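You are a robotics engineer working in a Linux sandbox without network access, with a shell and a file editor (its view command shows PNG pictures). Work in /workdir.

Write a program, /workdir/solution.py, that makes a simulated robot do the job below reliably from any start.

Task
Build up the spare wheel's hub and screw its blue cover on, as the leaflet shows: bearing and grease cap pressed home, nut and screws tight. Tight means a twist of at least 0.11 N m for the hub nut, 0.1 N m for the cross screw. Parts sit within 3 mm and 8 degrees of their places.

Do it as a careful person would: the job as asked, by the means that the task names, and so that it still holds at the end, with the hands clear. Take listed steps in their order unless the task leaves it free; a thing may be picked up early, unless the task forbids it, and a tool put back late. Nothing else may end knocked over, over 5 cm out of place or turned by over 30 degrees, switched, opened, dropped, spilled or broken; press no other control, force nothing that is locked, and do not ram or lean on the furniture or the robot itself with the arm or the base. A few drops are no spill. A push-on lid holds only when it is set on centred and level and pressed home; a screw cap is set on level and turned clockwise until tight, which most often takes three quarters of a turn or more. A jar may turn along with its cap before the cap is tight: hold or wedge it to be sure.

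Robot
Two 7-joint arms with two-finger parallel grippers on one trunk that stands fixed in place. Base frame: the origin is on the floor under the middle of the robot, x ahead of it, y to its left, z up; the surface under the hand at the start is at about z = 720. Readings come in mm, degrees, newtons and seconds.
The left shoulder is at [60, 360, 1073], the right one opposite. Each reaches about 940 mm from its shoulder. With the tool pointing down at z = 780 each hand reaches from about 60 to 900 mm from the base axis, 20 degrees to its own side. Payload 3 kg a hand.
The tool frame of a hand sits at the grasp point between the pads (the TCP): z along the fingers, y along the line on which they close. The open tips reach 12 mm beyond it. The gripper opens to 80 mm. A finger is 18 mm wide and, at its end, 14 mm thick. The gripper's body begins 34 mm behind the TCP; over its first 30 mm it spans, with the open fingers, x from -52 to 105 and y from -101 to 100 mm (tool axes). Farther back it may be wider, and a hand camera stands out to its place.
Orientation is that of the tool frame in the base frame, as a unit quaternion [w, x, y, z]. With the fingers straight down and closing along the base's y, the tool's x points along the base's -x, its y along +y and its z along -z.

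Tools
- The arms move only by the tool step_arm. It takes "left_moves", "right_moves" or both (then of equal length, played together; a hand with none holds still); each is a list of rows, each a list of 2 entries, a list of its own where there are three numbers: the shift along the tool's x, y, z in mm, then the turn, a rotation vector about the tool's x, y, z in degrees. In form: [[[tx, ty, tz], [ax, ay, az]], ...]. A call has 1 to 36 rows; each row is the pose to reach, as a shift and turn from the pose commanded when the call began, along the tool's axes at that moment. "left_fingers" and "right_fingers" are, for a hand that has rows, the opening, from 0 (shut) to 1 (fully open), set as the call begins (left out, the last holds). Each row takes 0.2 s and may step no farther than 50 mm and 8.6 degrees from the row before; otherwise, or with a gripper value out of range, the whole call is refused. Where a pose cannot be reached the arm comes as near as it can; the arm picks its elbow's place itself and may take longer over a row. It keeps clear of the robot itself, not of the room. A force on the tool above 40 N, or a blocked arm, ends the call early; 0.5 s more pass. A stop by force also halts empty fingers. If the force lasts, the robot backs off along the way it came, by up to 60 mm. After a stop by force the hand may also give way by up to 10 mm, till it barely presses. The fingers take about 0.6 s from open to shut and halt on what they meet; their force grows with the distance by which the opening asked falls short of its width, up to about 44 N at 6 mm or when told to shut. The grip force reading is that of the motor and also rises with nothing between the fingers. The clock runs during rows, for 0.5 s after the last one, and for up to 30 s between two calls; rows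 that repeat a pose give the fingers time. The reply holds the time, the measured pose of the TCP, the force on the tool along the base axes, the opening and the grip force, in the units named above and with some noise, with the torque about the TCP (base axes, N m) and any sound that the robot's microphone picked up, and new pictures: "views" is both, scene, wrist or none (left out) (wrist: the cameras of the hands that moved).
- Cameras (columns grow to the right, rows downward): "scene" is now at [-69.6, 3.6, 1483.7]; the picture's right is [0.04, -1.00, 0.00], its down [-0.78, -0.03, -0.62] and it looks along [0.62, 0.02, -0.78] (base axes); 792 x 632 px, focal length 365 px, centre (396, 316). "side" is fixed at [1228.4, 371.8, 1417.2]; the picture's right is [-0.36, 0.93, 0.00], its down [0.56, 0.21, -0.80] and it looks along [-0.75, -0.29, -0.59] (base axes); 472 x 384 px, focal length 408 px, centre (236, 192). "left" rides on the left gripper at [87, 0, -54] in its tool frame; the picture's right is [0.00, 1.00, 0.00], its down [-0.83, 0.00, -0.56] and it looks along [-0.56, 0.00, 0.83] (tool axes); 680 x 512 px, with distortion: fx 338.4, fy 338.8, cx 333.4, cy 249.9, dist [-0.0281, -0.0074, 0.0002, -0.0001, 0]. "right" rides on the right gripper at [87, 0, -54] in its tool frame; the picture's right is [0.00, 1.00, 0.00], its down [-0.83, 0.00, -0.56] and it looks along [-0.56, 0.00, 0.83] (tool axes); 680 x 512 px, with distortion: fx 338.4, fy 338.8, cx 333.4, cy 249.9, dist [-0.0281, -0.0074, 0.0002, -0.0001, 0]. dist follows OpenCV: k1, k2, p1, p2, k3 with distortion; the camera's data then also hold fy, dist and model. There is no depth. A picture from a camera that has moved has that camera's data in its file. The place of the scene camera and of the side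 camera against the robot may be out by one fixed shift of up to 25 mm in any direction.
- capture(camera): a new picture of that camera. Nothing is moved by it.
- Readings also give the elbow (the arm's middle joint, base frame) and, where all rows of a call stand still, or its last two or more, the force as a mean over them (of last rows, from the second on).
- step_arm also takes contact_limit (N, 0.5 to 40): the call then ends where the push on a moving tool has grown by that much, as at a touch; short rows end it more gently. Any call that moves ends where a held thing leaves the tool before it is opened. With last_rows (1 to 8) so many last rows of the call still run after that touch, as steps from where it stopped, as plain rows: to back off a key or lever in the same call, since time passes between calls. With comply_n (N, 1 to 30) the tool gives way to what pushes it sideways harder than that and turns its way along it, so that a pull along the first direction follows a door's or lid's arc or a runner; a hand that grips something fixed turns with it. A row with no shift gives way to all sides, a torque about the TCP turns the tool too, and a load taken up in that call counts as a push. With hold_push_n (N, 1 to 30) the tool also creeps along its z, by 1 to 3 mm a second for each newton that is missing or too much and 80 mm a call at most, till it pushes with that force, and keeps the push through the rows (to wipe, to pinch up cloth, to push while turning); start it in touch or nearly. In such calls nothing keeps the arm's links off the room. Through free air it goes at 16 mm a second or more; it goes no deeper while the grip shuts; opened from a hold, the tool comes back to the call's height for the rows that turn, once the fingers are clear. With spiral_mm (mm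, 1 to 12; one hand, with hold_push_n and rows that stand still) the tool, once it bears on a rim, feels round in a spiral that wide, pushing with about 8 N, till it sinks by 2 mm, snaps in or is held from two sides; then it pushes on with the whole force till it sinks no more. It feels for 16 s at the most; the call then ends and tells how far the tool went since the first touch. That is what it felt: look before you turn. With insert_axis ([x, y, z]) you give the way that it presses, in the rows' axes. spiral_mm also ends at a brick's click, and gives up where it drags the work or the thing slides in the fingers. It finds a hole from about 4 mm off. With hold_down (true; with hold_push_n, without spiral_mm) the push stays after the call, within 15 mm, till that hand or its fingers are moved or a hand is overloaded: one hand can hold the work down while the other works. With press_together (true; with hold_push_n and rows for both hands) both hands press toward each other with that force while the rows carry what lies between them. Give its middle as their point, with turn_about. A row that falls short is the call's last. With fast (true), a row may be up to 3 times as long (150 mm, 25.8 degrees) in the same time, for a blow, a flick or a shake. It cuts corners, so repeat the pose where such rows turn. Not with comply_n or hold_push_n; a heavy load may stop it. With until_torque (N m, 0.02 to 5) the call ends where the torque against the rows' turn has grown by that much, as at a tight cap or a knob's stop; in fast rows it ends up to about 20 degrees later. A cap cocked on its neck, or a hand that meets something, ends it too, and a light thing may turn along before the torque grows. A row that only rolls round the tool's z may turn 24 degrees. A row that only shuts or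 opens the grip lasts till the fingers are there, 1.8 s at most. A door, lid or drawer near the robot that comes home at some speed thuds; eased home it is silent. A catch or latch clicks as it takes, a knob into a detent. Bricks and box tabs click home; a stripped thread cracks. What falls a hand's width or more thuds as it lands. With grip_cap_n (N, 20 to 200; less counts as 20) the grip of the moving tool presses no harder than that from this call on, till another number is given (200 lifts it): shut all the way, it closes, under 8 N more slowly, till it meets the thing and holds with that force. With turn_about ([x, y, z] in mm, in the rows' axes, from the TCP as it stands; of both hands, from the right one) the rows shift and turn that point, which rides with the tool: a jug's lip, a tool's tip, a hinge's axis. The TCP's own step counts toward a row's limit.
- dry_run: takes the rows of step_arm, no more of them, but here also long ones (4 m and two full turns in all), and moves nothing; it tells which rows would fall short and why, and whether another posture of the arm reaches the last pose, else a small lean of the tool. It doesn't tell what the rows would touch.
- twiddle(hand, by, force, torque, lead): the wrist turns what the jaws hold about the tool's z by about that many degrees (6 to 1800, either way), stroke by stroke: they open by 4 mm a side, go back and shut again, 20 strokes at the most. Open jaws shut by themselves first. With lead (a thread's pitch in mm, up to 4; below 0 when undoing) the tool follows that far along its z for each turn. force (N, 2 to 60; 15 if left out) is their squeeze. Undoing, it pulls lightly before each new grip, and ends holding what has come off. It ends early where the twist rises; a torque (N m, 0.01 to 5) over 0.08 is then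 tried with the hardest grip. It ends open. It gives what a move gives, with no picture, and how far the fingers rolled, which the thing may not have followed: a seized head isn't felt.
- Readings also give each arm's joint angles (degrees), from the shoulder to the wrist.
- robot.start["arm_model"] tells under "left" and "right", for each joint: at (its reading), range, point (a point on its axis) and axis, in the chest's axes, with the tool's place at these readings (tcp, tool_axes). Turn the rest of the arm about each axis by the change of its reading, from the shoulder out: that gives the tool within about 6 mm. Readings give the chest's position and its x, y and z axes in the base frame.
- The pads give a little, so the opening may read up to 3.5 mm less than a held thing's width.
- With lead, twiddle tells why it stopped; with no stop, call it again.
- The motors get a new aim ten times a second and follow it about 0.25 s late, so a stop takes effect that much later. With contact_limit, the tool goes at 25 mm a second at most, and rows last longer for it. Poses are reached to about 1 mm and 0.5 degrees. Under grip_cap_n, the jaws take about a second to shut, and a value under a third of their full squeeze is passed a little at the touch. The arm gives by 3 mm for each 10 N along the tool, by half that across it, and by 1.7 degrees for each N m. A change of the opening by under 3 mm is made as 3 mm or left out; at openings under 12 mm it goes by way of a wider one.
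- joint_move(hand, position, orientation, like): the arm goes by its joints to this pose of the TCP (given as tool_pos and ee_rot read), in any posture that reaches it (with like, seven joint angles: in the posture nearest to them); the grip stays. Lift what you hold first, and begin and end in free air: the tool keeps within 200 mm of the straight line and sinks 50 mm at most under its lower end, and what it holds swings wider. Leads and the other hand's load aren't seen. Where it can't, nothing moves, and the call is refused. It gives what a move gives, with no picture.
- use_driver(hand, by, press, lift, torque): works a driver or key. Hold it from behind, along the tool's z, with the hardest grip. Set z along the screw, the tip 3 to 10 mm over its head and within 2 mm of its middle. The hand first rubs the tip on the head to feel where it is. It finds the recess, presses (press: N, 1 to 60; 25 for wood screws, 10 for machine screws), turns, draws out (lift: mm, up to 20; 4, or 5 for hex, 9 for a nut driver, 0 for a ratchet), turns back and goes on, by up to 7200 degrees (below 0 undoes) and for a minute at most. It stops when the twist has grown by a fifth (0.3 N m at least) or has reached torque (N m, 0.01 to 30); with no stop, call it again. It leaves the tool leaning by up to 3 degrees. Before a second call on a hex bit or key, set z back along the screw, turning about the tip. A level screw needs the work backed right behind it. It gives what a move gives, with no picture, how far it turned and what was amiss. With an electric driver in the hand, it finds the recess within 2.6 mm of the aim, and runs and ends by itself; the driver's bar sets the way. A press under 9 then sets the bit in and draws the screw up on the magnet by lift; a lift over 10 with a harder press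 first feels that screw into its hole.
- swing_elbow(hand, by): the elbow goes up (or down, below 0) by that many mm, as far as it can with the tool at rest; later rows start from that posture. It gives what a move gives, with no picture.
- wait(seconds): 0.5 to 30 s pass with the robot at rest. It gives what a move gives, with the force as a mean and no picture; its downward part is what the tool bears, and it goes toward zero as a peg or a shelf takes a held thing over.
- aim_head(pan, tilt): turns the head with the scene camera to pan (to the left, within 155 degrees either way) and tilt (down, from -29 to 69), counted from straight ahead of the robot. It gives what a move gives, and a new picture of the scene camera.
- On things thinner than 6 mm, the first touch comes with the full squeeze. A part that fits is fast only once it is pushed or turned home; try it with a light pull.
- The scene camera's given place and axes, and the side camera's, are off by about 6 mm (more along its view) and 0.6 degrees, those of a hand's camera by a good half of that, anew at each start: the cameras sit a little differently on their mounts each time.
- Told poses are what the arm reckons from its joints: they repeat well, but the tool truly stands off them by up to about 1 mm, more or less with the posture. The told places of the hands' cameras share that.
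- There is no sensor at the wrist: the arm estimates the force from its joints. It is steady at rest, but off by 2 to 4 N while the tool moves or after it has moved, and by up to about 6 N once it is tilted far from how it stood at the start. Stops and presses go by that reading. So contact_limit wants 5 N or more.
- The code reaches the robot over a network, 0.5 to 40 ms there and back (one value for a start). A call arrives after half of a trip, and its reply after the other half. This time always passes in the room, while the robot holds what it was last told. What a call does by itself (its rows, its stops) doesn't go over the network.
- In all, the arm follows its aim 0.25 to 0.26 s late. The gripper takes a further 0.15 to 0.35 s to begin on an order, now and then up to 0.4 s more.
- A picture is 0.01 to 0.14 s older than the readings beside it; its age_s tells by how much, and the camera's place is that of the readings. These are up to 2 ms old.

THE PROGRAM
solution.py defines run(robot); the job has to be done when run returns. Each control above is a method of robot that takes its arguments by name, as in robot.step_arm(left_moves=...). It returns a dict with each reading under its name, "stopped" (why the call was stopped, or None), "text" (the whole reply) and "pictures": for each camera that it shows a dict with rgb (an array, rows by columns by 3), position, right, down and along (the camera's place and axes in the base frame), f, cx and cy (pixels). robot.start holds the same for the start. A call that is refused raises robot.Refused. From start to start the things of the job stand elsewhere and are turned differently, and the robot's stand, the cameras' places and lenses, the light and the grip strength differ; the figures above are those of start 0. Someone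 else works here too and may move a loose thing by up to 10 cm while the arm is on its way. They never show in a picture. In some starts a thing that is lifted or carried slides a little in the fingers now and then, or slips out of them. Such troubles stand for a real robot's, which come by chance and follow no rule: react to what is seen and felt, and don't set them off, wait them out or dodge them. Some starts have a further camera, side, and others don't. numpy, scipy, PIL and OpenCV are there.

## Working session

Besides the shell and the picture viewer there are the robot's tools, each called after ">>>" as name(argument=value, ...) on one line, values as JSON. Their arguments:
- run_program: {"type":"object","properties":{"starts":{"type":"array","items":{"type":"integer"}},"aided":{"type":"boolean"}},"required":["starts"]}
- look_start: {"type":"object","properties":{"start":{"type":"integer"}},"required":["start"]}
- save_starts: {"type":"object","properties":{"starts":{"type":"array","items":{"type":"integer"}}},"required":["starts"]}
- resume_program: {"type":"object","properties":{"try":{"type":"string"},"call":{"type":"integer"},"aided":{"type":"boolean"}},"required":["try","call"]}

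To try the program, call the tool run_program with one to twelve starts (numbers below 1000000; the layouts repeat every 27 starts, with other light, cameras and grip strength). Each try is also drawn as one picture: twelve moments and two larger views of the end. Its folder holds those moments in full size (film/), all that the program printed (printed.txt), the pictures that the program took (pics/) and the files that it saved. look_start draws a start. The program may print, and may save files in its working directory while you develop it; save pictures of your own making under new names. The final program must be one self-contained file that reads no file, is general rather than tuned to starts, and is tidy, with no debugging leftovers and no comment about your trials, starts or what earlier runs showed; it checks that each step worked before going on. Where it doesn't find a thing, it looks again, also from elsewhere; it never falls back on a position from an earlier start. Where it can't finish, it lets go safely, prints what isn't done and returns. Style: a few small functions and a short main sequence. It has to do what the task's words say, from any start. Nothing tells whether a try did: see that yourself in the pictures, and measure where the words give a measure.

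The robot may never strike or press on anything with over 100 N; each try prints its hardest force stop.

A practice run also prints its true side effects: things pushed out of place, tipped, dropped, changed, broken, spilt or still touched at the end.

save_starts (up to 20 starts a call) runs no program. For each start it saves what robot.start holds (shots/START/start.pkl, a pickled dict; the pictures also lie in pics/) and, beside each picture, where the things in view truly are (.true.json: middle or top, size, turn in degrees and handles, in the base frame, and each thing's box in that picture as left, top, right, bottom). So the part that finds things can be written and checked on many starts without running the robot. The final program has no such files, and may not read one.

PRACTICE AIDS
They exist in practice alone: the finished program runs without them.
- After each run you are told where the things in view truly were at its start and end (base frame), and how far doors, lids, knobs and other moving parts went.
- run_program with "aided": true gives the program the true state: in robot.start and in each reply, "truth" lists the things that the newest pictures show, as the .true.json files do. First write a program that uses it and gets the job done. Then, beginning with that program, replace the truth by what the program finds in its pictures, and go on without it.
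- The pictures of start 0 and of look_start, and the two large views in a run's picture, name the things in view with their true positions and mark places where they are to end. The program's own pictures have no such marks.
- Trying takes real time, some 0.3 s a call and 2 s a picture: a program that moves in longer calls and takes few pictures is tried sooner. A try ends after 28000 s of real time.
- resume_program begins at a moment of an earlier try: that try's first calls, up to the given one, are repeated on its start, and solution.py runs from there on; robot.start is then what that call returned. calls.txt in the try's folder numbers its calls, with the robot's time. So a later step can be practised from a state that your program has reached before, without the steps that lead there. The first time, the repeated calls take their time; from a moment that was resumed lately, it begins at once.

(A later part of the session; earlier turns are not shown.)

>>> run_program(starts=[32,34,37,38,39,40,42,43,46,49,52,53], aided=true)

```text
start 32: the program crashed; ended at 1120 s after 653 calls; force stops 0; side effects: none; picture: runs/069_start32/film.png
truly, at the start (base frame, mm): spacer middle [775.0, 474.0, 730.0], turned 160.0 degrees; dust seal middle [734.0, 575.0, 735.0], turned -87.0 degrees; axle washer middle [662.0, 445.0, 743.0], turned -90.0 degrees; rubber bush middle [691.0, 534.0, 737.0], turned -141.0 degrees; rubber bush middle [708.0, 617.0, 737.0], turned -10.0 degrees; rubber bush middle [708.0, 489.0, 737.0], turned 7.0 degrees; rubber bush middle [703.0, 429.0, 737.0], turned 104.0 degrees; blue cover middle [552.0, -200.0, 772.0], turned -90.0 degrees; ball bearing middle [743.0, 415.0, 737.0], turned -84.0 degrees; hub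 nut middle [631.0, 492.0, 737.0], turned 81.0 degrees; grease cap middle [531.0, 621.0, 751.0], turned -23.0 degrees; cross screw middle [772.0, 554.0, 731.0], turned 29.0 degrees; cross screw middle [483.0, 512.0, 736.0], turned 74.0 degrees; cross screw middle [532.0, 486.0, 743.0], turned -90.0 degrees; cross screw middle [532.0, 439.0, 743.0], turned -90.0 degrees; spare wheel middle [537.0, 165.0, 779.0], turned -90.0 degrees
truly, at the end (base frame, mm): spacer middle [776.0, 474.0, 730.0], turned 164.0 degrees; dust seal middle [735.0, 574.0, 735.0], turned -87.0 degrees; axle washer middle [663.0, 452.0, 742.0], turned -80.0 degrees; rubber bush middle [521.0, 258.0, 784.0], turned -51.0 degrees; rubber bush middle [464.0, 239.0, 816.0], turned 30.0 degrees; rubber bush middle [548.0, 257.0, 784.0], turned -70.0 degrees; rubber bush middle [611.0, 92.0, 816.0], turned 51.0 degrees; blue cover middle [552.0, -200.0, 772.0], turned -90.0 degrees; ball bearing middle [743.0, 415.0, 737.0], turned -84.0 degrees; hub nut middle [628.0, 494.0, 737.0], turned 77.0 degrees; grease cap middle [537.0, 165.0, 803.0], turned 139.0 degrees; cross screw middle [482.0, 513.0, 736.0], turned 129.0 degrees; wheel board middle [532.0, 145.0, 738.0], turned -90.0 degrees; spare wheel middle [537.0, 165.0, 779.0], turned -90.0 degrees; old engine middle [685.0, -656.0, 852.0], turned -90.0 degrees; cross screwdriver middle [436.0, 487.0, 747.0], turned 89.0 degrees
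GIVEUP seat bush 3 too many calls
Traceback (most recent call last):
  File "solution.py", line 2446, in run
    try: persist(*step)
         ~~~~~~~^^^^^^^
  File "solution.py", line 2247, in persist
    return step(arm, *details)
  File "solution.py", line 1621, in seat_bush
    lower(arm, fetch(arm, BUSH, seat, leans=(-20, -10, 0, 10, 20)), 8, 6, step=1)
               ~~~~~^^^^^^^^^^^^^^^^^^^^^^^^^^^^^^^^^^^^^^^^^^^^^^
  File "solution.py", line 1537, in fetch
    take(arm, grasp)
    ~~~~^^^^^^^^^^^^
  File "solution.py", line 2421, in take
    _take(arm,grasp); kind=grasp.part.kind; S=arm.site; D=dice(arm)
    ~~~~~^^^^^^^^^^^
  File "solution.py", line 2394, in g
    note(*a); return fn(*a,**k)
                     ~~^^^^^^^^
  File "solution.py", line 1357, in take
    arm.go(grasp.before(50), grasp.R)
    ~~~~~~^^^^^^^^^^^^^^^^^^^^^^^^^^^
  File "solution.py", line 464, in go
    if not (self.travel(p, R) or self.travel(p + 20 * Z, R) and self.move(p, R, step=10, contact_limit=10)):
            ~~~~~~~~~~~^^^^^^
  File "solution.py", line 441, in travel
    refused = next((q for q in route if not self.by_joints(q)), None)
  File "solution.py", line 441, in <genexpr>
    refused = next((q for q in route if not self.by_joints(q)), None)
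                                            ~~~~~~~~~~~~~~^^^
  File "solution.py", line 384, in by_joints
    self.read(self.robot.joint_move(hand=self.side, position=p.tolist(), orientation=orientation,
              ~~~~~~~~~~~~~~~~~~~~~^^^^^^^^^^^^^^^^^^^^^^^^^^^^^^^^^^^^^^^^^^^^^^^^^^^^^^^^^^^^^^
  File "solution.py", line 2320, in g
    if NCALL[0]>LIMIT[0]: raise GiveUp('too many calls')
                          ^^^^^^^^^^^^^^^^^^^^^^^^^^^^^^
<run_path>.GiveUp: too many calls

During handling of the above exception, another exception occurred:

Traceback (most recent call last):
  File "solution.py", line 2449, in run
    print('GIVEUP',name,e,show=True); LIMIT[0]=NCALL[0]+100; stand_down(L); continue
                                                             ^^^^^^^^^^
NameError: name 'stand_down' is not defined

start 34: the program ran to its end; ended at 1789 s after 1153 calls; force stops 0; side effects: none; picture: runs/069_start34/film.png
truly, at the start (base frame, mm): spacer middle [601.0, 540.0, 737.0], turned -175.0 degrees; dust seal middle [652.0, 560.0, 735.0], turned -30.0 degrees; axle washer middle [562.0, 495.0, 743.0], turned -90.0 degrees; rubber bush middle [491.0, 645.0, 737.0], turned 145.0 degrees; rubber bush middle [460.0, 591.0, 737.0], turned -167.0 degrees; rubber bush middle [487.0, 536.0, 737.0], turned -90.0 degrees; rubber bush middle [605.0, 492.0, 737.0], turned -37.0 degrees; blue cover middle [452.0, -150.0, 772.0], turned -90.0 degrees; ball bearing middle [666.0, 471.0, 737.0], turned 89.0 degrees; hub nut middle [562.0, 555.0, 737.0], turned -90.0 degrees; grease cap middle [589.0, 654.0, 751.0], turned 146.0 degrees; cross screw middle [394.0, 619.0, 736.0], turned 20.0 degrees; cross screw middle [394.0, 589.0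, 736.0], turned -82.0 degrees; cross screw middle [432.0, 536.0, 743.0], turned -90.0 degrees; cross screw middle [432.0, 489.0, 743.0], turned -90.0 degrees; spare wheel middle [437.0, 215.0, 779.0], turned -90.0 degrees
truly, at the end (base frame, mm): spacer middle [601.0, 540.0, 737.0], turned -175.0 degrees; dust seal middle [652.0, 560.0, 735.0], turned -30.0 degrees; axle washer middle [562.0, 495.0, 743.0], turned -90.0 degrees; rubber bush middle [363.0, 141.0, 816.0], turned 41.0 degrees; rubber bush middle [363.0, 288.0, 816.0], turned 114.0 degrees; rubber bush middle [510.0, 288.0, 816.0], turned -136.0 degrees; rubber bush middle [511.0, 141.0, 816.0], turned -91.0 degrees; blue cover middle [437.0, 215.0, 837.0], turned -89.0 degrees; ball bearing middle [666.0, 471.0, 737.0], turned 89.0 degrees; hub nut middle [562.0, 555.0, 737.0], turned -90.0 degrees; grease cap middle [437.0, 215.0, 803.0], turned -82.0 degrees; cross screw middle [511.0, 141.0, 822.0], turned 92.0 degrees; cross screw middle [363.0, 141.0, 822.0], turned -158.0 degrees; spare wheel middle [437.0, 215.0, 779.0], turned -90.0 degrees; wheel board middle [432.0, 195.0, 738.0], turned -90.0 degrees; cross screwdriver middle [340.0, 541.0, 747.0], turned 90.0 degrees
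GIVEUP put screw 4 in too many calls

start 37: the program ran to its end; ended at 1192 s after 813 calls; force stops 1, the hardest at 40 N; side effects: none; picture: runs/069_start37/film.png
truly, at the start (base frame, mm): spacer middle [647.0, 504.0, 737.0], turned 95.0 degrees; dust seal middle [661.0, 574.0, 735.0], turned -71.0 degrees; axle washer middle [562.0, 445.0, 743.0], turned -90.0 degrees; rubber bush middle [611.0, 616.0, 737.0], turned 18.0 degrees; rubber bush middle [491.0, 545.0, 737.0], turned -131.0 degrees; rubber bush middle [487.0, 486.0, 737.0], turned -90.0 degrees; rubber bush middle [487.0, 439.0, 737.0], turned -90.0 degrees; blue cover middle [452.0, -200.0, 772.0], turned -90.0 degrees; ball bearing middle [630.0, 421.0, 737.0], turned 48.0 degrees; hub nut middle [547.0, 490.0, 737.0], turned -68.0 degrees; grease cap middle [554.0, 575.0, 751.0], turned -90.0 degrees; cross screw middle [390.0, 514.0, 736.0], turned 75.0 degrees; cross screw middle [424.0, 604.0, 736.0], turned -167.0 degrees; cross screw middle [432.0, 486.0, 743.0], turned -90.0 degrees; cross screw middle [432.0, 439.0, 743.0], turned -90.0 degrees; spare wheel middle [437.0, 165.0, 779.0], turned -90.0 degrees
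truly, at the end (base frame, mm): spacer middle [647.0, 504.0, 737.0], turned 95.0 degrees; dust seal middle [661.0, 574.0, 735.0], turned -71.0 degrees; axle washer middle [562.0, 445.0, 743.0], turned -90.0 degrees; rubber bush middle [363.0, 238.0, 816.0], turned 64.0 degrees; rubber bush middle [510.0, 91.0, 816.0], turned -90.0 degrees; rubber bush middle [511.0, 239.0, 816.0], turned -27.0 degrees; rubber bush middle [364.0, 92.0, 816.0], turned -14.0 degrees; blue cover middle [438.0, 165.0, 837.0], turned -90.0 degrees; ball bearing middle [630.0, 421.0, 737.0], turned 48.0 degrees; hub nut middle [547.0, 490.0, 737.0], turned -68.0 degrees; grease cap middle [437.0, 165.0, 803.0], turned 149.0 degrees; cross screw middle [511.0, 91.0, 822.0], turned 107.0 degrees; cross screw middle [363.0, 91.0, 822.0], turned 121.0 degrees; cross screwdriver middle [337.0, 490.0, 747.0], turned 90.0 degrees; old engine middle [585.0, -656.0, 852.0], turned -90.0 degrees
ALL DONE t 1192.2 calls 813

start 38: the program ran to its end; ended at 1816 s after 1151 calls; force stops 0; side effects: fw screw3 is still touched; picture: runs/069_start38/film.png
truly, at the start (base frame, mm): spacer middle [750.0, 367.0, 725.0], turned -167.0 degrees; dust seal middle [688.0, 556.0, 735.0], turned -106.0 degrees; axle washer middle [612.0, 395.0, 743.0], turned -90.0 degrees; rubber bush middle [534.0, 568.0, 737.0], turned -145.0 degrees; rubber bush middle [564.0, 490.0, 737.0], turned 111.0 degrees; rubber bush middle [576.0, 451.0, 737.0], turned -8.0 degrees; rubber bush middle [730.0, 431.0, 725.0], turned -55.0 degrees; blue cover middle [502.0, -250.0, 772.0], turned -90.0 degrees; ball bearing middle [672.0, 395.0, 737.0], turned -90.0 degrees; hub nut middle [582.0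, 357.0, 737.0], turned -170.0 degrees; grease cap middle [481.0, 571.0, 751.0], turned 2.0 degrees; cross screw middle [456.0, 480.0, 736.0], turned -69.0 degrees; cross screw middle [482.0, 483.0, 743.0], turned -90.0 degrees; cross screw middle [482.0, 436.0, 743.0], turned -90.0 degrees; cross screw middle [482.0, 389.0, 743.0], turned -90.0 degrees; spare wheel middle [487.0, 115.0, 779.0], turned -90.0 degrees
truly, at the end (base frame, mm): spacer middle [750.0, 367.0, 725.0], turned -167.0 degrees; dust seal middle [688.0, 556.0, 735.0], turned -106.0 degrees; axle washer middle [612.0, 395.0, 743.0], turned -90.0 degrees; rubber bush middle [561.0, 41.0, 816.0], turned -110.0 degrees; rubber bush middle [560.0, 188.0, 816.0], turned 115.0 degrees; rubber bush middle [414.0, 189.0, 816.0], turned 163.0 degrees; rubber bush middle [413.0, 42.0, 816.0], turned -94.0 degrees; blue cover middle [487.0, 115.0, 837.0], turned -90.0 degrees; ball bearing middle [672.0, 395.0, 737.0], turned -90.0 degrees; hub nut middle [582.0, 357.0, 737.0], turned -170.0 degrees; grease cap middle [487.0, 115.0, 803.0], turned 78.0 degrees; cross screw middle [560.0, 41.0, 822.0], turned -163.0 degrees; cross screw middle [561.0, 188.0, 822.0], turned -71.0 degrees; spare wheel middle [487.0, 115.0, 779.0], turned -90.0 degrees; wheel board middle [482.0, 95.0, 738.0], turned -90.0 degrees; cross screwdriver middle [391.0, 438.0, 747.0], turned 90.0 degrees
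GIVEUP put screw 3 in too many calls

start 39: the program ran to its end; ended at 1597 s after 1077 calls; force stops 1, the hardest at 40 N; side effects: none; picture: runs/069_start39/film.png
truly, at the start (base frame, mm): spacer middle [794.0, 384.0, 725.0], turned 123.0 degrees; dust seal middle [529.0, 569.0, 735.0], turned 85.0 degrees; axle washer middle [662.0, 395.0, 743.0], turned -90.0 degrees; rubber bush middle [775.0, 528.0, 725.0], turned -10.0 degrees; rubber bush middle [775.0, 578.0, 725.0], turned -149.0 degrees; rubber bush middle [587.0, 436.0, 737.0], turned -90.0 degrees; rubber bush middle [707.0, 354.0, 737.0], turned 179.0 degrees; blue cover middle [552.0, -250.0, 772.0], turned -90.0 degrees; ball bearing middle [722.0, 395.0, 737.0], turned -90.0 degrees; hub nut middle [669.0, 443.0, 737.0], turned 179.0 degrees; grease cap middle [676.0, 553.0, 751.0], turned -123.0 degrees; cross screw middle [603.0, 524.0, 736.0], turned 20.0 degrees; cross screw middle [636.0, 470.0, 736.0], turned 60.0 degrees; cross screw middle [532.0, 436.0, 743.0], turned -90.0 degrees; cross screw middle [532.0, 389.0, 743.0], turned -90.0 degrees; spare wheel middle [537.0, 115.0, 779.0], turned -90.0 degrees
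truly, at the end (base frame, mm): spacer middle [794.0, 384.0, 725.0], turned 123.0 degrees; dust seal middle [529.0, 569.0, 735.0], turned 85.0 degrees; axle washer middle [661.0, 394.0, 743.0], turned -90.0 degrees; rubber bush middle [463.0, 41.0, 816.0], turned 31.0 degrees; rubber bush middle [464.0, 188.0, 816.0], turned 90.0 degrees; rubber bush middle [611.0, 188.0, 816.0], turned 165.0 degrees; rubber bush middle [610.0, 41.0, 816.0], turned 2.0 degrees; blue cover middle [538.0, 114.0, 837.0], turned -90.0 degrees; ball bearing middle [722.0, 395.0, 737.0], turned -90.0 degrees; hub nut middle [670.0, 444.0, 737.0], turned 179.0 degrees; grease cap middle [537.0, 115.0, 803.0], turned -67.0 degrees; cross screw middle [611.0, 188.0, 822.0], turned -53.0 degrees; cross screw middle [464.0, 41.0, 822.0], turned 31.0 degrees; cross screw middle [611.0, 41.0, 822.0], turned 71.0 degrees; cross screwdriver middle [440.0, 438.0, 747.0], turned 90.0 degrees; old engine middle [686.0, -706.0, 852.0], turned -90.0 degrees
ALL DONE t 1597.1 calls 1077

start 40: the program crashed; ended at 1266 s after 793 calls; force stops 0; side effects: none; picture: runs/069_start40/film.png
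truly, at the start (base frame, mm): spacer middle [830.0, 404.0, 725.0], turned -99.0 degrees; dust seal middle [757.0, 499.0, 735.0], turned -105.0 degrees; axle washer middle [662.0, 345.0, 743.0], turned -90.0 degrees; rubber bush middle [738.0, 451.0, 737.0], turned 36.0 degrees; rubber bush middle [502.0, 519.0, 737.0], turned 16.0 degrees; rubber bush middle [652.0, 381.0, 737.0], turned -82.0 degrees; rubber bush middle [703.0, 332.0, 737.0], turned -126.0 degrees; blue cover middle [552.0, -300.0, 772.0], turned -90.0 degrees; ball bearing middle [764.0, 383.0, 737.0], turned -21.0 degrees; hub nut middle [797.0, 323.0, 725.0], turned -179.0 degrees; grease cap middle [647.0, 505.0, 751.0], turned -115.0 degrees; cross screw middle [481.0, 443.0, 736.0], turned 25.0 degrees; cross screw middle [550.0, 521.0, 736.0], turned 139.0 degrees; cross screw middle [532.0, 386.0, 743.0], turned -90.0 degrees; cross screw middle [492.0, 406.0, 736.0], turned -119.0 degrees; cross screwdriver middle [437.0, 390.0, 747.0], turned 90.0 degrees
truly, at the end (base frame, mm): spacer middle [830.0, 404.0, 725.0], turned -99.0 degrees; dust seal middle [757.0, 499.0, 735.0], turned -105.0 degrees; axle washer middle [662.0, 345.0, 743.0], turned -90.0 degrees; rubber bush middle [504.0, 169.0, 784.0], turned -56.0 degrees; rubber bush middle [611.0, -9.0, 816.0], turned 62.0 degrees; rubber bush middle [463.0, 138.0, 816.0], turned -64.0 degrees; rubber bush middle [610.0, 138.0, 816.0], turned -106.0 degrees; blue cover middle [552.0, -300.0, 772.0], turned -90.0 degrees; ball bearing middle [764.0, 383.0, 737.0], turned -21.0 degrees; hub nut middle [797.0, 323.0, 725.0], turned -179.0 degrees; grease cap middle [537.0, 65.0, 803.0], turned -173.0 degrees; cross screw middle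 [550.0, 521.0, 736.0], turned 138.0 degrees; cross screw middle [491.0, 407.0, 736.0], turned -174.0 degrees; old engine middle [685.0, -756.0, 852.0], turned -90.0 degrees; wheel board middle [532.0, 45.0, 738.0], turned -90.0 degrees; spare wheel middle [537.0, 65.0, 779.0], turned -90.0 degrees
GIVEUP seat bush 4 too many calls
Traceback (most recent call last):
  File "solution.py", line 2446, in run
    try: persist(*step)
         ~~~~~~~^^^^^^^
  File "solution.py", line 2247, in persist
    return step(arm, *details)
  File "solution.py", line 1621, in seat_bush
    lower(arm, fetch(arm, BUSH, seat, leans=(-20, -10, 0, 10, 20)), 8, 6, step=1)
               ~~~~~^^^^^^^^^^^^^^^^^^^^^^^^^^^^^^^^^^^^^^^^^^^^^^
  File "solution.py", line 1537, in fetch
    take(arm, grasp)
    ~~~~^^^^^^^^^^^^
  File "solution.py", line 2421, in take
    _take(arm,grasp); kind=grasp.part.kind; S=arm.site; D=dice(arm)
    ~~~~~^^^^^^^^^^^
  File "solution.py", line 2394, in g
    note(*a); return fn(*a,**k)
                     ~~^^^^^^^^
  File "solution.py", line 1360, in take
    if not still_there(arm, part):
           ~~~~~~~~~~~^^^^^^^^^^^
  File "solution.py", line 2370, in still_there
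    SITE[0]=arm.site; TAG[0]='again'; f=la(arm,part); TAG[0]='other'
                                        ~~^^^^^^^^^^
  File "solution.py", line 1330, in still_there
    view = arm.look().without([other for other in site.parts if other is not part])
           ~~~~~~~~^^
  File "solution.py", line 2303, in look
    r=self.robot.capture(camera=self.side); pic=r['pictures'][self.side]
  File "solution.py", line 2320, in g
    if NCALL[0]>LIMIT[0]: raise GiveUp('too many calls')
                          ^^^^^^^^^^^^^^^^^^^^^^^^^^^^^^
<run_path>.GiveUp: too many calls

During handling of the above exception, another exception occurred:

Traceback (most recent call last):
  File "solution.py", line 2449, in run
    print('GIVEUP',name,e,show=True); LIMIT[0]=NCALL[0]+100; stand_down(L); continue
                                                             ^^^^^^^^^^
NameError: name 'stand_down' is not defined

start 42: the program ran to its end; ended at 1553 s after 1112 calls; force stops 1, the hardest at 40 N; side effects: none; picture: runs/069_start42/film.png
truly, at the start (base frame, mm): spacer middle [684.0, 432.0, 725.0], turned -111.0 degrees; dust seal middle [647.0, 506.0, 735.0], turned -19.0 degrees; axle washer middle [562.0, 395.0, 743.0], turned -90.0 degrees; rubber bush middle [449.0, 463.0, 737.0], turned -78.0 degrees; rubber bush middle [414.0, 574.0, 737.0], turned 179.0 degrees; rubber bush middle [598.0, 410.0, 737.0], turned -165.0 degrees; rubber bush middle [631.0, 423.0, 737.0], turned -2.0 degrees; blue cover middle [452.0, -250.0, 772.0], turned -90.0 degrees; ball bearing middle [650.0, 376.0, 737.0], turned -130.0 degrees; hub nut middle [597.0, 454.0, 737.0], turned 114.0 degrees; grease cap middle [568.0, 560.0, 751.0], turned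 -49.0 degrees; cross screw middle [405.0, 489.0, 736.0], turned -25.0 degrees; cross screw middle [495.0, 481.0, 736.0], turned -148.0 degrees; cross screw middle [396.0, 457.0, 736.0], turned -10.0 degrees; cross screw middle [432.0, 389.0, 743.0], turned -90.0 degrees; cross screwdriver middle [337.0, 440.0, 747.0], turned 90.0 degrees
truly, at the end (base frame, mm): spacer middle [684.0, 432.0, 725.0], turned -111.0 degrees; dust seal middle [647.0, 506.0, 735.0], turned -19.0 degrees; axle washer middle [562.0, 395.0, 743.0], turned -90.0 degrees; rubber bush middle [511.0, 41.0, 816.0], turned -43.0 degrees; rubber bush middle [363.0, 41.0, 816.0], turned -174.0 degrees; rubber bush middle [363.0, 188.0, 816.0], turned 30.0 degrees; rubber bush middle [510.0, 188.0, 816.0], turned -69.0 degrees; blue cover middle [437.0, 116.0, 837.0], turned -90.0 degrees; ball bearing middle [650.0, 376.0, 737.0], turned -130.0 degrees; hub nut middle [597.0, 454.0, 737.0], turned 114.0 degrees; grease cap middle [437.0, 115.0, 803.0], turned -72.0 degrees; cross screw middle [511.0, 41.0, 822.0], turned 123.0 degrees; cross screw middle [364.0, 41.0, 822.0], turned -39.0 degrees; cross screwdriver middle [337.0, 440.0, 747.0], turned 90.0 degrees; old engine middle [586.0, -706.0, 852.0], turned -90.0 degrees
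ALL DONE t 1552.7 calls 1087

start 43: the program crashed; ended at 825 s after 440 calls; force stops 1, the hardest at 42 N; side effects: fw driver is still touched; picture: runs/069_start43/film.png
truly, at the start (base frame, mm): spacer middle [801.0, 377.0, 725.0], turned -169.0 degrees; dust seal middle [571.0, 559.0, 735.0], turned -84.0 degrees; axle washer middle [662.0, 395.0, 743.0], turned -90.0 degrees; rubber bush middle [565.0, 498.0, 737.0], turned -131.0 degrees; rubber bush middle [479.0, 527.0, 737.0], turned -3.0 degrees; rubber bush middle [828.0, 452.0, 725.0], turned 114.0 degrees; rubber bush middle [763.0, 431.0, 737.0], turned -124.0 degrees; blue cover middle [552.0, -250.0, 772.0], turned -90.0 degrees; ball bearing middle [726.0, 380.0, 737.0], turned -84.0 degrees; hub nut middle [704.0, 457.0, 737.0], turned 110.0 degrees; grease cap middle [753.0, 572.0, 750.0], turned -12.0 degrees; cross screw middle [681.0, 543.0, 736.0], turned 102.0 degrees; cross screw middle [476.0, 486.0, 736.0], turned -109.0 degrees; cross screw middle [532.0, 436.0, 743.0], turned -90.0 degrees; cross screw middle [537.0, 358.0, 736.0], turned -46.0 degrees; cross screwdriver middle [437.0, 440.0, 747.0], turned 90.0 degrees
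truly, at the end (base frame, mm): spacer middle [801.0, 377.0, 725.0], turned -169.0 degrees; dust seal middle [571.0, 559.0, 735.0], turned -84.0 degrees; axle washer middle [662.0, 395.0, 743.0], turned -90.0 degrees; rubber bush middle [565.0, 498.0, 737.0], turned -131.0 degrees; rubber bush middle [479.0, 527.0, 737.0], turned -3.0 degrees; rubber bush middle [828.0, 452.0, 725.0], turned 114.0 degrees; rubber bush middle [763.0, 431.0, 737.0], turned -124.0 degrees; blue cover middle [552.0, -250.0, 772.0], turned -90.0 degrees; ball bearing middle [726.0, 380.0, 737.0], turned -84.0 degrees; hub nut middle [704.0, 457.0, 737.0], turned 110.0 degrees; grease cap middle [572.0, 205.0, 805.0], turned -134.0 degrees; cross screw middle [682.0, 543.0, 736.0], turned 47.0 degrees; cross screwdriver middle [777.0, 288.0, 870.0], turned -52.0 degrees; leaflet middle [900.0, 118.0, 853.0], turned -93.0 degrees; spare wheel middle [537.0, 115.0, 779.0], turned -90.0 degrees; wheel board middle [532.0, 95.0, 738.0], turned -90.0 degrees
GIVEUP press the grease cap on too many calls
Traceback (most recent call last):
  File "solution.py", line 2446, in run
    try: persist(*step)
         ~~~~~~~^^^^^^^
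  File "solution.py", line 2247, in persist
    return step(arm, *details)
  File "solution.py", line 1572, in press_on
    slide_on(arm, kind)
    ~~~~~~~~^^^^^^^^^^^
  File "solution.py", line 1563, in slide_on
    onto_axle(arm, kind)
    ~~~~~~~~~^^^^^^^^^^^
  File "solution.py", line 1552, in onto_axle
    pose = fetch(arm, kind, arm.site.at(0, 0, SEATS[kind]), **options)
  File "solution.py", line 1540, in fetch
    rake_out(arm, kind)
    ~~~~~~~~^^^^^^^^^^^
  File "solution.py", line 2200, in rake_out
    rake(arm, stations)
    ~~~~^^^^^^^^^^^^^^^
  File "solution.py", line 2175, in rake
    end = stroke(arm, stations)
  File "solution.py", line 2389, in g
    r=fn(*a,**k); note(r,*a); return r
                  ~~~~^^^^^^
  File "solution.py", line 2400, in <lambda>
    after('stroke',lambda r,A,s:watch(A))
                                ~~~~~^^^
  File "solution.py", line 2378, in watch
    TAG[0]='rake'; A.look(); T=LOG[-1]['truth'] or []; TAG[0]='other'; S=A.site
                   ~~~~~~^^
  File "solution.py", line 2303, in look
    r=self.robot.capture(camera=self.side); pic=r['pictures'][self.side]
  File "solution.py", line 2320, in g
    if NCALL[0]>LIMIT[0]: raise GiveUp('too many calls')
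                          ^^^^^^^^^^^^^^^^^^^^^^^^^^^^^^
<run_path>.GiveUp: too many calls

During handling of the above exception, another exception occurred:

Traceback (most recent call last):
  File "solution.py", line 2449, in run
    print('GIVEUP',name,e,show=True); LIMIT[0]=NCALL[0]+100; stand_down(L); continue
                                                             ^^^^^^^^^^
NameError: name 'stand_down' is not defined

start 46: the program crashed; ended at 816 s after 440 calls; force stops 0; side effects: none; picture: runs/069_start46/film.png
truly, at the start (base frame, mm): spacer middle [484.0, 457.0, 737.0], turned -158.0 degrees; dust seal middle [582.0, 515.0, 735.0], turned -59.0 degrees; axle washer middle [562.0, 395.0, 743.0], turned -90.0 degrees; rubber bush middle [388.0, 478.0, 737.0], turned 6.0 degrees; rubber bush middle [363.0, 573.0, 737.0], turned 27.0 degrees; rubber bush middle [718.0, 423.0, 725.0], turned -94.0 degrees; rubber bush middle [660.0, 397.0, 737.0], turned -66.0 degrees; blue cover middle [452.0, -250.0, 772.0], turned -90.0 degrees; ball bearing middle [576.0, 458.0, 737.0], turned 68.0 degrees; hub nut middle [681.0, 465.0, 730.0], turned 105.0 degrees; grease cap middle [488.0, 554.0, 751.0], turned 159.0 degrees; cross screw middle [639.0, 562.0, 736.0], turned 116.0 degrees; cross screw middle [374.0, 529.0, 736.0], turned 154.0 degrees; cross screw middle [432.0, 436.0, 743.0], turned -90.0 degrees; cross screw middle [432.0, 389.0, 743.0], turned -90.0 degrees; spare wheel middle [437.0, 115.0, 779.0], turned -90.0 degrees
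truly, at the end (base frame, mm): spacer middle [484.0, 457.0, 737.0], turned -158.0 degrees; dust seal middle [582.0, 515.0, 735.0], turned -59.0 degrees; axle washer middle [563.0, 402.0, 742.0], turned -83.0 degrees; rubber bush middle [388.0, 478.0, 737.0], turned 6.0 degrees; rubber bush middle [363.0, 573.0, 737.0], turned 27.0 degrees; rubber bush middle [718.0, 423.0, 725.0], turned -94.0 degrees; rubber bush middle [660.0, 397.0, 737.0], turned -66.0 degrees; blue cover middle [452.0, -250.0, 772.0], turned -90.0 degrees; ball bearing middle [576.0, 458.0, 737.0], turned 68.0 degrees; hub nut middle [681.0, 465.0, 730.0], turned 105.0 degrees; grease cap middle [530.0, 480.0, 757.0], turned 45.0 degrees; cross screw middle [640.0, 563.0, 736.0], turned 61.0 degrees; cross screw middle [375.0, 530.0, 736.0], turned 99.0 degrees; cross screw middle [432.0, 436.0, 743.0], turned -90.0 degrees; cross screw middle [432.0, 389.0, 743.0], turned -90.0 degrees; cross screwdriver middle [341.0, 437.0, 747.0], turned 91.0 degrees
GIVEUP press the grease cap on too many calls
Traceback (most recent call last):
  File "solution.py", line 2446, in run
    try: persist(*step)
         ~~~~~~~^^^^^^^
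  File "solution.py", line 2246, in persist
    recover(arm)
    ~~~~~~~^^^^^
  File "solution.py", line 2228, in recover
    arm.move(arm.p + 40 * Z, step=15)
    ~~~~~~~~^^^^^^^^^^^^^^^^^^^^^^^^^
  File "solution.py", line 2431, in move
    return _move(self,p,R,**k)
  File "solution.py", line 301, in move
    self.rows([change * (i + 1) / count for i in range(min(count, 36))], **options)
    ~~~~~~~~~^^^^^^^^^^^^^^^^^^^^^^^^^^^^^^^^^^^^^^^^^^^^^^^^^^^^^^^^^^^^^^^^^^^^^^
  File "solution.py", line 291, in rows
    self.read(self.robot.step_arm(**{self.side + '_moves': np.array(rows, float).tolist()}, **options))
              ~~~~~~~~~~~~~~~~~~~^^^^^^^^^^^^^^^^^^^^^^^^^^^^^^^^^^^^^^^^^^^^^^^^^^^^^^^^^^^^^^^^^^^^^
  File "solution.py", line 2320, in g
    if NCALL[0]>LIMIT[0]: raise GiveUp('too many calls')
                          ^^^^^^^^^^^^^^^^^^^^^^^^^^^^^^
<run_path>.GiveUp: too many calls

During handling of the above exception, another exception occurred:

Traceback (most recent call last):
  File "solution.py", line 2449, in run
    print('GIVEUP',name,e,show=True); LIMIT[0]=NCALL[0]+100; stand_down(L); continue
                                                             ^^^^^^^^^^
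NameError: name 'stand_down' is not defined

start 49: the program ran to its end; ended at 1420 s after 983 calls; force stops 0; side effects: none; picture: runs/069_start49/film.png
truly, at the start (base frame, mm): spacer middle [772.0, 405.0, 737.0], turned -90.0 degrees; dust seal middle [807.0, 452.0, 735.0], turned -179.0 degrees; axle washer middle [712.0, 345.0, 743.0], turned -90.0 degrees; rubber bush middle [671.0, 417.0, 737.0], turned -180.0 degrees; rubber bush middle [748.0, 523.0, 737.0], turned 136.0 degrees; rubber bush middle [736.0, 310.0, 737.0], turned -96.0 degrees; rubber bush middle [773.0, 345.0, 737.0], turned -110.0 degrees; blue cover middle [602.0, -300.0, 772.0], turned -90.0 degrees; ball bearing middle [825.0, 357.0, 733.0], turned 125.0 degrees; hub nut middle [712.0, 405.0, 737.0], turned -90.0 degrees; grease cap middle [693.0, 516.0, 751.0], turned 83.0 degrees; cross screw middle [595.0, 523.0, 735.0], turned 88.0 degrees; cross screw middle [609.0, 426.0, 736.0], turned 159.0 degrees; cross screw middle [582.0, 386.0, 743.0], turned -90.0 degrees; cross screw middle [582.0, 339.0, 743.0], turned -90.0 degrees; spare wheel middle [587.0, 65.0, 779.0], turned -90.0 degrees
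truly, at the end (base frame, mm): spacer middle [772.0, 405.0, 737.0], turned -90.0 degrees; dust seal middle [807.0, 452.0, 735.0], turned -179.0 degrees; axle washer middle [712.0, 345.0, 743.0], turned -90.0 degrees; rubber bush middle [514.0, -9.0, 816.0], turned 29.0 degrees; rubber bush middle [513.0, 138.0, 816.0], turned -57.0 degrees; rubber bush middle [661.0, -8.0, 816.0], turned -30.0 degrees; rubber bush middle [660.0, 139.0, 816.0], turned 91.0 degrees; blue cover middle [588.0, 66.0, 837.0], turned -90.0 degrees; ball bearing middle [826.0, 357.0, 732.0], turned 125.0 degrees; hub nut middle [712.0, 405.0, 737.0], turned -90.0 degrees; grease cap middle [587.0, 65.0, 803.0], turned 7.0 degrees; cross screw middle [514.0, -9.0, 822.0], turned 87.0 degrees; cross screw middle [661.0, -8.0, 822.0], turned -168.0 degrees; cross screwdriver middle [485.0, 388.0, 747.0], turned 89.0 degrees; old engine middle [736.0, -756.0, 852.0], turned -90.0 degrees
ALL DONE t 1420.0 calls 983

start 52: the program ran to its end; ended at 1277 s after 891 calls; force stops 0; side effects: none; picture: runs/069_start52/film.png
truly, at the start (base frame, mm): spacer middle [672.0, 405.0, 737.0], turned -90.0 degrees; dust seal middle [589.0, 414.0, 735.0], turned -79.0 degrees; axle washer middle [612.0, 345.0, 743.0], turned -90.0 degrees; rubber bush middle [431.0, 476.0, 737.0], turned -106.0 degrees; rubber bush middle [633.0, 418.0, 737.0], turned -148.0 degrees; rubber bush middle [537.0, 386.0, 737.0], turned -90.0 degrees; rubber bush middle [727.0, 399.0, 725.0], turned -166.0 degrees; blue cover middle [502.0, -300.0, 772.0], turned -90.0 degrees; ball bearing middle [704.0, 350.0, 737.0], turned -121.0 degrees; hub nut middle [776.0, 409.0, 725.0], turned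 -130.0 degrees; grease cap middle [602.0, 524.0, 751.0], turned -107.0 degrees; cross screw middle [459.0, 440.0, 736.0], turned 66.0 degrees; cross screw middle [505.0, 485.0, 736.0], turned 174.0 degrees; cross screw middle [452.0, 403.0, 736.0], turned -125.0 degrees; cross screw middle [482.0, 339.0, 743.0], turned -90.0 degrees; spare wheel middle [487.0, 65.0, 779.0], turned -90.0 degrees
truly, at the end (base frame, mm): spacer middle [672.0, 405.0, 737.0], turned -90.0 degrees; dust seal middle [589.0, 414.0, 735.0], turned -79.0 degrees; rubber bush middle [413.0, -9.0, 816.0], turned 151.0 degrees; rubber bush middle [561.0, -9.0, 816.0], turned 138.0 degrees; rubber bush middle [561.0, 138.0, 816.0], turned 58.0 degrees; rubber bush middle [414.0, 138.0, 816.0], turned 149.0 degrees; blue cover middle [487.0, 64.0, 837.0], turned -90.0 degrees; ball bearing middle [704.0, 350.0, 737.0], turned -121.0 degrees; hub nut middle [776.0, 409.0, 725.0], turned -130.0 degrees; grease cap middle [487.0, 65.0, 803.0], turned -128.0 degrees; cross screw middle [414.0, -9.0, 822.0], turned -111.0 degrees; cross screw middle [561.0, -9.0, 822.0], turned 59.0 degrees; cross screwdriver middle [390.0, 393.0, 747.0], turned 90.0 degrees; old engine middle [635.0, -756.0, 852.0], turned -90.0 degrees
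ALL DONE t 1276.7 calls 879

start 53: the program crashed; ended at 1721 s after 1340 calls; force stops 0; side effects: none; picture: runs/069_start53/film.png
truly, at the start (base frame, mm): spacer middle [665.0, 370.0, 737.0], turned -3.0 degrees; dust seal middle [622.0, 562.0, 735.0], turned 47.0 degrees; axle washer middle [562.0, 395.0, 743.0], turned -90.0 degrees; rubber bush middle [401.0, 538.0, 737.0], turned 56.0 degrees; rubber bush middle [651.0, 511.0, 737.0], turned -150.0 degrees; rubber bush middle [608.0, 353.0, 737.0], turned 90.0 degrees; rubber bush middle [577.0, 428.0, 737.0], turned 177.0 degrees; blue cover middle [452.0, -250.0, 772.0], turned -90.0 degrees; ball bearing middle [720.0, 423.0, 725.0], turned 126.0 degrees; hub nut middle [662.0, 424.0, 737.0], turned 169.0 degrees; grease cap middle [554.0, 525.0, 751.0], turned -90.0 degrees; cross screw middle [480.0, 524.0, 736.0], turned 43.0 degrees; cross screw middle [400.0, 480.0, 736.0], turned -8.0 degrees; cross screw middle [432.0, 436.0, 743.0], turned -90.0 degrees; cross screw middle [390.0, 451.0, 736.0], turned 180.0 degrees; cross screwdriver middle [337.0, 440.0, 747.0], turned 90.0 degrees
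truly, at the end (base frame, mm): spacer middle [598.0, 455.0, 737.0], turned 2.0 degrees; dust seal middle [622.0, 562.0, 735.0], turned 47.0 degrees; axle washer middle [562.0, 395.0, 743.0], turned -90.0 degrees; rubber bush middle [363.0, 187.0, 816.0], turned 74.0 degrees; rubber bush middle [364.0, 41.0, 816.0], turned 60.0 degrees; rubber bush middle [510.0, 188.0, 816.0], turned -150.0 degrees; rubber bush middle [511.0, 41.0, 816.0], turned -120.0 degrees; blue cover middle [437.0, 113.0, 837.0], turned -90.0 degrees; ball bearing middle [720.0, 423.0, 725.0], turned 126.0 degrees; hub nut middle [527.0, 455.0, 737.0], turned 164.0 degrees; grease cap middle [437.0, 115.0, 803.0], turned 97.0 degrees; cross screw middle [389.0, 196.0, 828.0], turned -16.0 degrees; cross screw middle [511.0, 41.0, 822.0], turned 86.0 degrees; wheel board middle [432.0, 95.0, 738.0], turned -90.0 degrees; spare wheel middle [437.0, 115.0, 779.0], turned -90.0 degrees; old engine middle [586.0, -706.0, 852.0], turned -90.0 degrees
GIVEUP put screw 4 in too many calls
Traceback (most recent call last):
  File "solution.py", line 2446, in run
    try: persist(*step)
         ~~~~~~~^^^^^^^
  File "solution.py", line 2247, in persist
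    return step(arm, *details)
  File "solution.py", line 1760, in insert_screw
    p, R = fetch(arm, SCREW, seat)
           ~~~~~^^^^^^^^^^^^^^^^^^
  File "solution.py", line 1537, in fetch
    take(arm, grasp)
    ~~~~^^^^^^^^^^^^
  File "solution.py", line 2421, in take
    _take(arm,grasp); kind=grasp.part.kind; S=arm.site; D=dice(arm)
    ~~~~~^^^^^^^^^^^
  File "solution.py", line 2394, in g
    note(*a); return fn(*a,**k)
                     ~~^^^^^^^^
  File "solution.py", line 1357, in take
    arm.go(grasp.before(50), grasp.R)
    ~~~~~~^^^^^^^^^^^^^^^^^^^^^^^^^^^
  File "solution.py", line 464, in go
    if not (self.travel(p, R) or self.travel(p + 20 * Z, R) and self.move(p, R, step=10, contact_limit=10)):
            ~~~~~~~~~~~^^^^^^
  File "solution.py", line 441, in travel
    refused = next((q for q in route if not self.by_joints(q)), None)
  File "solution.py", line 441, in <genexpr>
    refused = next((q for q in route if not self.by_joints(q)), None)
                                            ~~~~~~~~~~~~~~^^^
  File "solution.py", line 384, in by_joints
    self.read(self.robot.joint_move(hand=self.side, position=p.tolist(), orientation=orientation,
              ~~~~~~~~~~~~~~~~~~~~~^^^^^^^^^^^^^^^^^^^^^^^^^^^^^^^^^^^^^^^^^^^^^^^^^^^^^^^^^^^^^^
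  File "solution.py", line 2320, in g
    if NCALL[0]>LIMIT[0]: raise GiveUp('too many calls')
                          ^^^^^^^^^^^^^^^^^^^^^^^^^^^^^^
<run_path>.GiveUp: too many calls

During handling of the above exception, another exception occurred:

Traceback (most recent call last):
  File "solution.py", line 2449, in run
    print('GIVEUP',name,e,show=True); LIMIT[0]=NCALL[0]+100; stand_down(L); continue
                                                             ^^^^^^^^^^
NameError: name 'stand_down' is not defined
```

```bash
cd /workdir; cat dev/inj.sh; W=260 dev/inj.sh 069 32 40 | cut -c1-3000 | head -120
```

```text
#!/bin/bash
# inj.sh run starts : what followed each drop
r=$1; shift
for k in "$@"; do echo "== $k"; grep -E "INJECT|fallen|look_for|trying|GIVEUP|^DONE|ALL DONE|RAKE|set down|survey|cover \[" runs/${r}_start$k/log.txt | grep -v "slipped out" | sed -E 's/: trying again//; s/^DONE (.*) t ([0-9]+).*/[\1 \2]\n/; s/^  survey.*/survey/; s/  look_for \[[^]]*\] \[[^]]*\]/ L/; s/\.0//g; s/  set down .* (True|False).*/ put-\1/; s/array//g; s/ err \[[^]]*\]//g; s/ +/ /g' | tr -d "'" | awk '{if($0=="")print ""; else printf "%s;",substr($0,1,130)}' | cut -c1-${W:-700}; done
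== 32
[measure the wheel 24];
survey;INJECT grease cap [ 32. 30. 873.]; fallen (cap[48, 24, 806]|88, 0.81) truth [(48, 25, 808, 90)]; put-True; L [cap(68,274|0|1.25)/0];[press the grease cap on 191];
INJECT rubber bush [ 3. 74. 890.]; fallen (bush[6, 96, 784]|0, 0.77) truth [(5, 97, 784, 2)];INJECT rubber bush [-91. 104. 876.]; fallen (bush[-62, 95, 783]|13, 0.47) truth [(-65, 96, 784, 0), (5, 97, 784, 2)];[seat bush 1 295];
[seat bush 2 334];
a finger met something beside the rubber bush; fallen (bush[6, 96, 784]|0, 0.77) truth [(-65, 96, 784, 0), (5, 97, 784, 1)];a finger met something beside the rubber bush;survey; L [screwdriver(135,358|86|1.24)/26]; L [];the screwdriver lies elsewhere;survey;RA
== 40
[measure the wheel 22];
survey;INJECT grease cap [ 36. 79. 874.]; fallen (cap[-45, 4, 802]|10, 0.97) truth [(-50, 4, 803, 180)]; put-True; L [cap(53,353|0|1.13)/180];the grease cap is upside down; put-False; L [cap(59,350|179|1.26)/180]; put-False; L [cap(64,346|90|14)/90]; put-True;
INJECT rubber bush [-32. 102. 879.]; fallen (bush[-33, 105, 784]|0, 0.76) truth [(-34, 103, 784, 1)];INJECT rubber bush [-11. 30. 880.]; fallen (bush[-17, 53, 788]|0, 0.77) truth [(-34, 103, 784, 1), (-18, 52, 788, 0)];[seat bush 1 434];
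[seat bush 2 468];
 put-True; L [bush(80,330|0|1.75)/0];[seat bush 3 522];
a finger met something beside the rubber bush; fallen (bush[-33, 105, 784]|0, 0.75) truth [(-34, 103, 784, 1)];a finger met something beside the rubber bush;survey; fallen (bush[-33, 105, 784]|0, 0.73) truth [(-34, 103, 784, 1)];a finger met something beside t
```

```bash
cd /workdir; W=2600 dev/inj.sh 069 32 40 | grep -v "^\[measure\|^\[seat" | cut -c1-2600
```

```text
== 32
survey;INJECT grease cap [ 32. 30. 873.]; fallen (cap[48, 24, 806]|88, 0.81) truth [(48, 25, 808, 90)]; put-True; L [cap(68,274|0|1.25)/0];[press the grease cap on 191];
INJECT rubber bush [ 3. 74. 890.]; fallen (bush[6, 96, 784]|0, 0.77) truth [(5, 97, 784, 2)];INJECT rubber bush [-91. 104. 876.]; fallen (bush[-62, 95, 783]|13, 0.47) truth [(-65, 96, 784, 0), (5, 97, 784, 2)];[seat bush 1 295];
a finger met something beside the rubber bush; fallen (bush[6, 96, 784]|0, 0.77) truth [(-65, 96, 784, 0), (5, 97, 784, 1)];a finger met something beside the rubber bush;survey; L [screwdriver(135,358|86|1.24)/26]; L [];the screwdriver lies elsewhere;survey;RAKE screw[235, 389, 731]|125 [[233, 404], [254, 379]]; L [seal(197,409|0|1.73)/0, screw(242,369|80|1.20)/81];RAKE bush[-62, 95, 783]|13 [[-79, 90], [-17, 112]]; L [screwdriver(-101,311|86|1.32)/0]; fallen (bush[-39, 106, 784]|0, 0.81) truth [(-40, 107, 784, 0), (5, 97, 784, 1)]; L [bush(240,450|90|0.72)/1];the rubber bush lies elsewhere;RAKE bush[240, 451, 728]|90 [[235, 468], [248, 434]]; L [];RAKE bush[-39, 106, 784]|0 [[-56, 106], [9, 106]]; L [screwdriver(-101,308|86|1.29)/0]; fallen (bush[-16, 93, 784]|0, 0.77) truth [(-17, 93, 784, 0), (9, 92, 784, 0)];a finger met something beside the rubber bush; fallen (bush[-16, 93, 784]|0, 0.78) truth [(-17, 93, 784, 0), (9, 92, 784,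 0)];a finger met something beside the rubber bush; fallen (bush[-16, 93, 784]|0, 0.77) truth [(-17, 93, 784, 0), (10, 92, 784, 0)];a finger met something beside the rubber bush;survey; L [bush(-246,-171|90|0.61)/0];the rubber bush lies elsewhere; L [bush(-245,-74|90|0.76)/0];the rubber bush lies elsewhere; L [];the rubber bush lies elsewhere;GIVEUP seat bush 3 too many calls;
== 40
survey;INJECT grease cap [ 36. 79. 874.]; fallen (cap[-45, 4, 802]|10, 0.97) truth [(-50, 4, 803, 180)]; put-True; L [cap(53,353|0|1.13)/180];the grease cap is upside down; put-False; L [cap(59,350|179|1.26)/180]; put-False; L [cap(64,346|90|14)/90]; put-True; L [cap(66,349|0|1.19)/0];[press the grease cap on 319];
INJECT rubber bush [-32. 102. 879.]; fallen (bush[-33, 105, 784]|0, 0.76) truth [(-34, 103, 784, 1)];INJECT rubber bush [-11. 30. 880.]; fallen (bush[-17, 53, 788]|0, 0.77) truth [(-34, 103, 784, 1), (-18, 52, 788, 0)];[seat bush 1 434];
 put-True; L [bush(80,330|0|1.75)/0];[seat bush 3 522];
a finger met something beside the rubber bush; fallen (bush[-33, 105, 784]|0, 0.75) truth [(-34, 103, 784, 1)];a finger met something beside the rubber bush;survey; fallen (bush[-33, 105, 784]|0, 0.73) truth [(-34, 103, 784, 1)];a finger met something beside the rubber bush;survey; L [];the rubber bush lies elsewhere; fallen (bush[-33, 105, 784]|0, 0.77) truth [(-34, 103, 784, 0)];a finger met something beside the rubber bush; L [bush(-242,414|90|0.65)/0]; L [screwdriver(-98,317|86|1.29)/22]; L [bush(-267,352|90|0.61)/0];the rubber bush lies elsewhere;the left arm was stopped on its way; L [bush(-250,259|90|0.73)/0];the rubber bush lies elsewhere; L [bush(-248,250|90|0.68)/0];the rubber bush lies elsewhere;the fingers missed the rubber bush; L [bush(-247,248|90|0.67)/0]; L [];the rubber bush lies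 elsewhere;survey; L [bush(-88,-293|90|0.76)/0];the rubber bush lies elsewhere; L [bush(-118,-344|90|0.64)/0];the rubber bush lies elsewhere; L [bush(-114,-387|90|0.86)/0];the rubber bush lies elsewhere; L [bush(-97,-424|90|0.81)/0];the rubber bush lies elsewhere; L [bush(-99,-422|90|0.94)/0];the rubber bush lies elsewhere; L [bush(-98,-424|90|0.96)/0];the rubber bush lies elsewhere;a finger met something beside the rubber bush; L [bush(-100,-421|90|0.94)/0]; L [bush(-98,-423|90|0.95)/0];the rubber bush lies elsewhere; L [bush(-100,-420|90|0.95)/0];the rubber bush lies elsewhere;a finger met something beside the rubber bush; L [bush(-99,-422|90|0.93)/0]; L [bush(-99,-424|90|0.94)/0];the rubber bush lies elsewhere;GIVEUP seat bush 4 too many calls;
```

```bash
cd /workdir; grep -n "met something beside" runs/069_start40/log.txt | head -3; awk '/seat bush 3/{f=1} f' runs/069_start40/log.txt | head -30 | cut -c1-220; grep -n "take" runs/069_start40/calls.log | tail -150 | head -5 | cut -c1-250
```

```text
59:a finger met something beside the rubber bush: trying again
64:a finger met something beside the rubber bush: trying again
69:a finger met something beside the rubber bush: trying again
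DONE seat bush 3 t 522.4 [([-34.0, 103.4, 784.0], 1, -56.0), ([72.9, -74.7, 816.0], 0, 62.0), ([-75.1, 72.4, 816.0], 0, -66.0), ([71.9, 72.3, 816.0], 0, -106.0)]
CHECKPOINT 10 call 371
  take 371 bush[-33, 105, 784]|0 sq 1 pitch -14 w 16.0
  again t 529.2 True bush(-33,104|0|0.76) err [ 0.9  1.5 -0.2]/1
a finger met something beside the rubber bush: trying again
  fallen ('bush[-33, 105, 784]|0', 0.75) truth [(-34, 103, 784, 1)]
  take 387 bush[-33, 105, 784]|0 sq 1 pitch 9 w 16.0
  POSTURE [ 49.  -1. -45. 129.  -1.  52.  74.] [-17.   0.  17.   0.   0.  -0.   0.] None
  again t 559.3 True bush(-32,104|0|0.75) err [ 1.2  1.2 -0.2]/1
a finger met something beside the rubber bush: trying again
  survey 8 t 599.4 screw(-5,320|0|0.91) washer(124,280|0|1.79) screwdriver(-103,311|75|1.22) bearing(226,318|0|1.55) seal(219,434|0|1.40) nut(259,259|0|1.55) spacer(292,340|0|1.40) screw(-56,379|80|1.20) screw(-46,341|80
  fallen ('bush[-33, 105, 784]|0', 0.73) truth [(-34, 103, 784, 1)]
  take 427 bush[-33, 105, 784]|0 sq 1 pitch -14 w 16.0
  again t 626.8 True bush(-33,104|0|0.73) err [ 0.8  1.3 -0.2]/1
a finger met something beside the rubber bush: trying again
  survey 15 t 689.6 screw(-5,320|0|0.95) washer(124,280|0|1.82) screwdriver(-99,311|87|1.07) bearing(226,319|0|1.42) seal(220,434|0|1.20) nut(259,259|0|1.51) spacer(292,340|0|1.55) screw(74,-393|41|1.15) bush(-257,-93|90
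  take 477 bush[-257, -94, 740]|90 sq 1 pitch -4 w 16.0
  POSTURE [ 38.   2. -14. 112.   1.  66.  94.] [-8.  0.  9. -0. -0.  0.  0.] None
  look_for ['bush'] [-257.  -94.  740.] []
  again t 718.7 False bush(-257,-93|90|0.81) err [-182.2 -166.   -76. ]/0
the rubber bush lies elsewhere: trying again
  fallen ('bush[-33, 105, 784]|0', 0.77) truth [(-34, 103, 784, 0)]
  take 491 bush[-33, 105, 784]|0 sq 1 pitch 9 w 16.0
  POSTURE [ 49.  -1. -45. 129.  -1.  52.  74.] [-19.   0.  19.  -0.   0.   0.  -0.] None
  again t 743.2 True bush(-33,104|0|0.77) err [ 1.   1.2 -0.2]/0
a finger met something beside the rubber bush: trying again
  take 503 screwdriver[-100, 312, 744]|87 sq 1 pitch 0 w 33.5
  again t 761.1 True screwdriver(-99,311|87|1.07) err [  1.1 -12.5  -2.7]/0
  tip False [ -2.8   0.6 173.9]
  tip False [ -2.8   0.6 173.9]
220:263 373.6 l [703.7, 333.9, 790.1] F [1.5, 0.7, -1.7] Mz 0.02 op 10.7 q7 -146.2 take>g>take>move>move 
221:264 375.3 l [704.3, 293.6, 880.7] F [1.5, 0.8, -1.3] Mz 0.1 op 11.1 q7 -142.4 seat_bush>fetch>take>travel><genexpr>>by_joints 
222:265 378.8 l [508.3, 151.8, 888.6] F [2.2, 1.3, -1.6] Mz 0.02 op 11.1 q7 -23.8 seat_bush>fetch>take>travel><genexpr>>by_joints 
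223:266 379.7 l [527.7, 95.0, 887.7] F [0.8, 0.5, 0.2] Mz 0.05 op 22.9 q7 -17.5 fetch>take>drop>move>move 
224:267 381.2 l [528.2, 94.7, 888.2] F [1.2, 0.4, 0.1] Mz 0.05 op 22.9 q7 -17.6 seat_bush>fetch>take>drop>hold 
```

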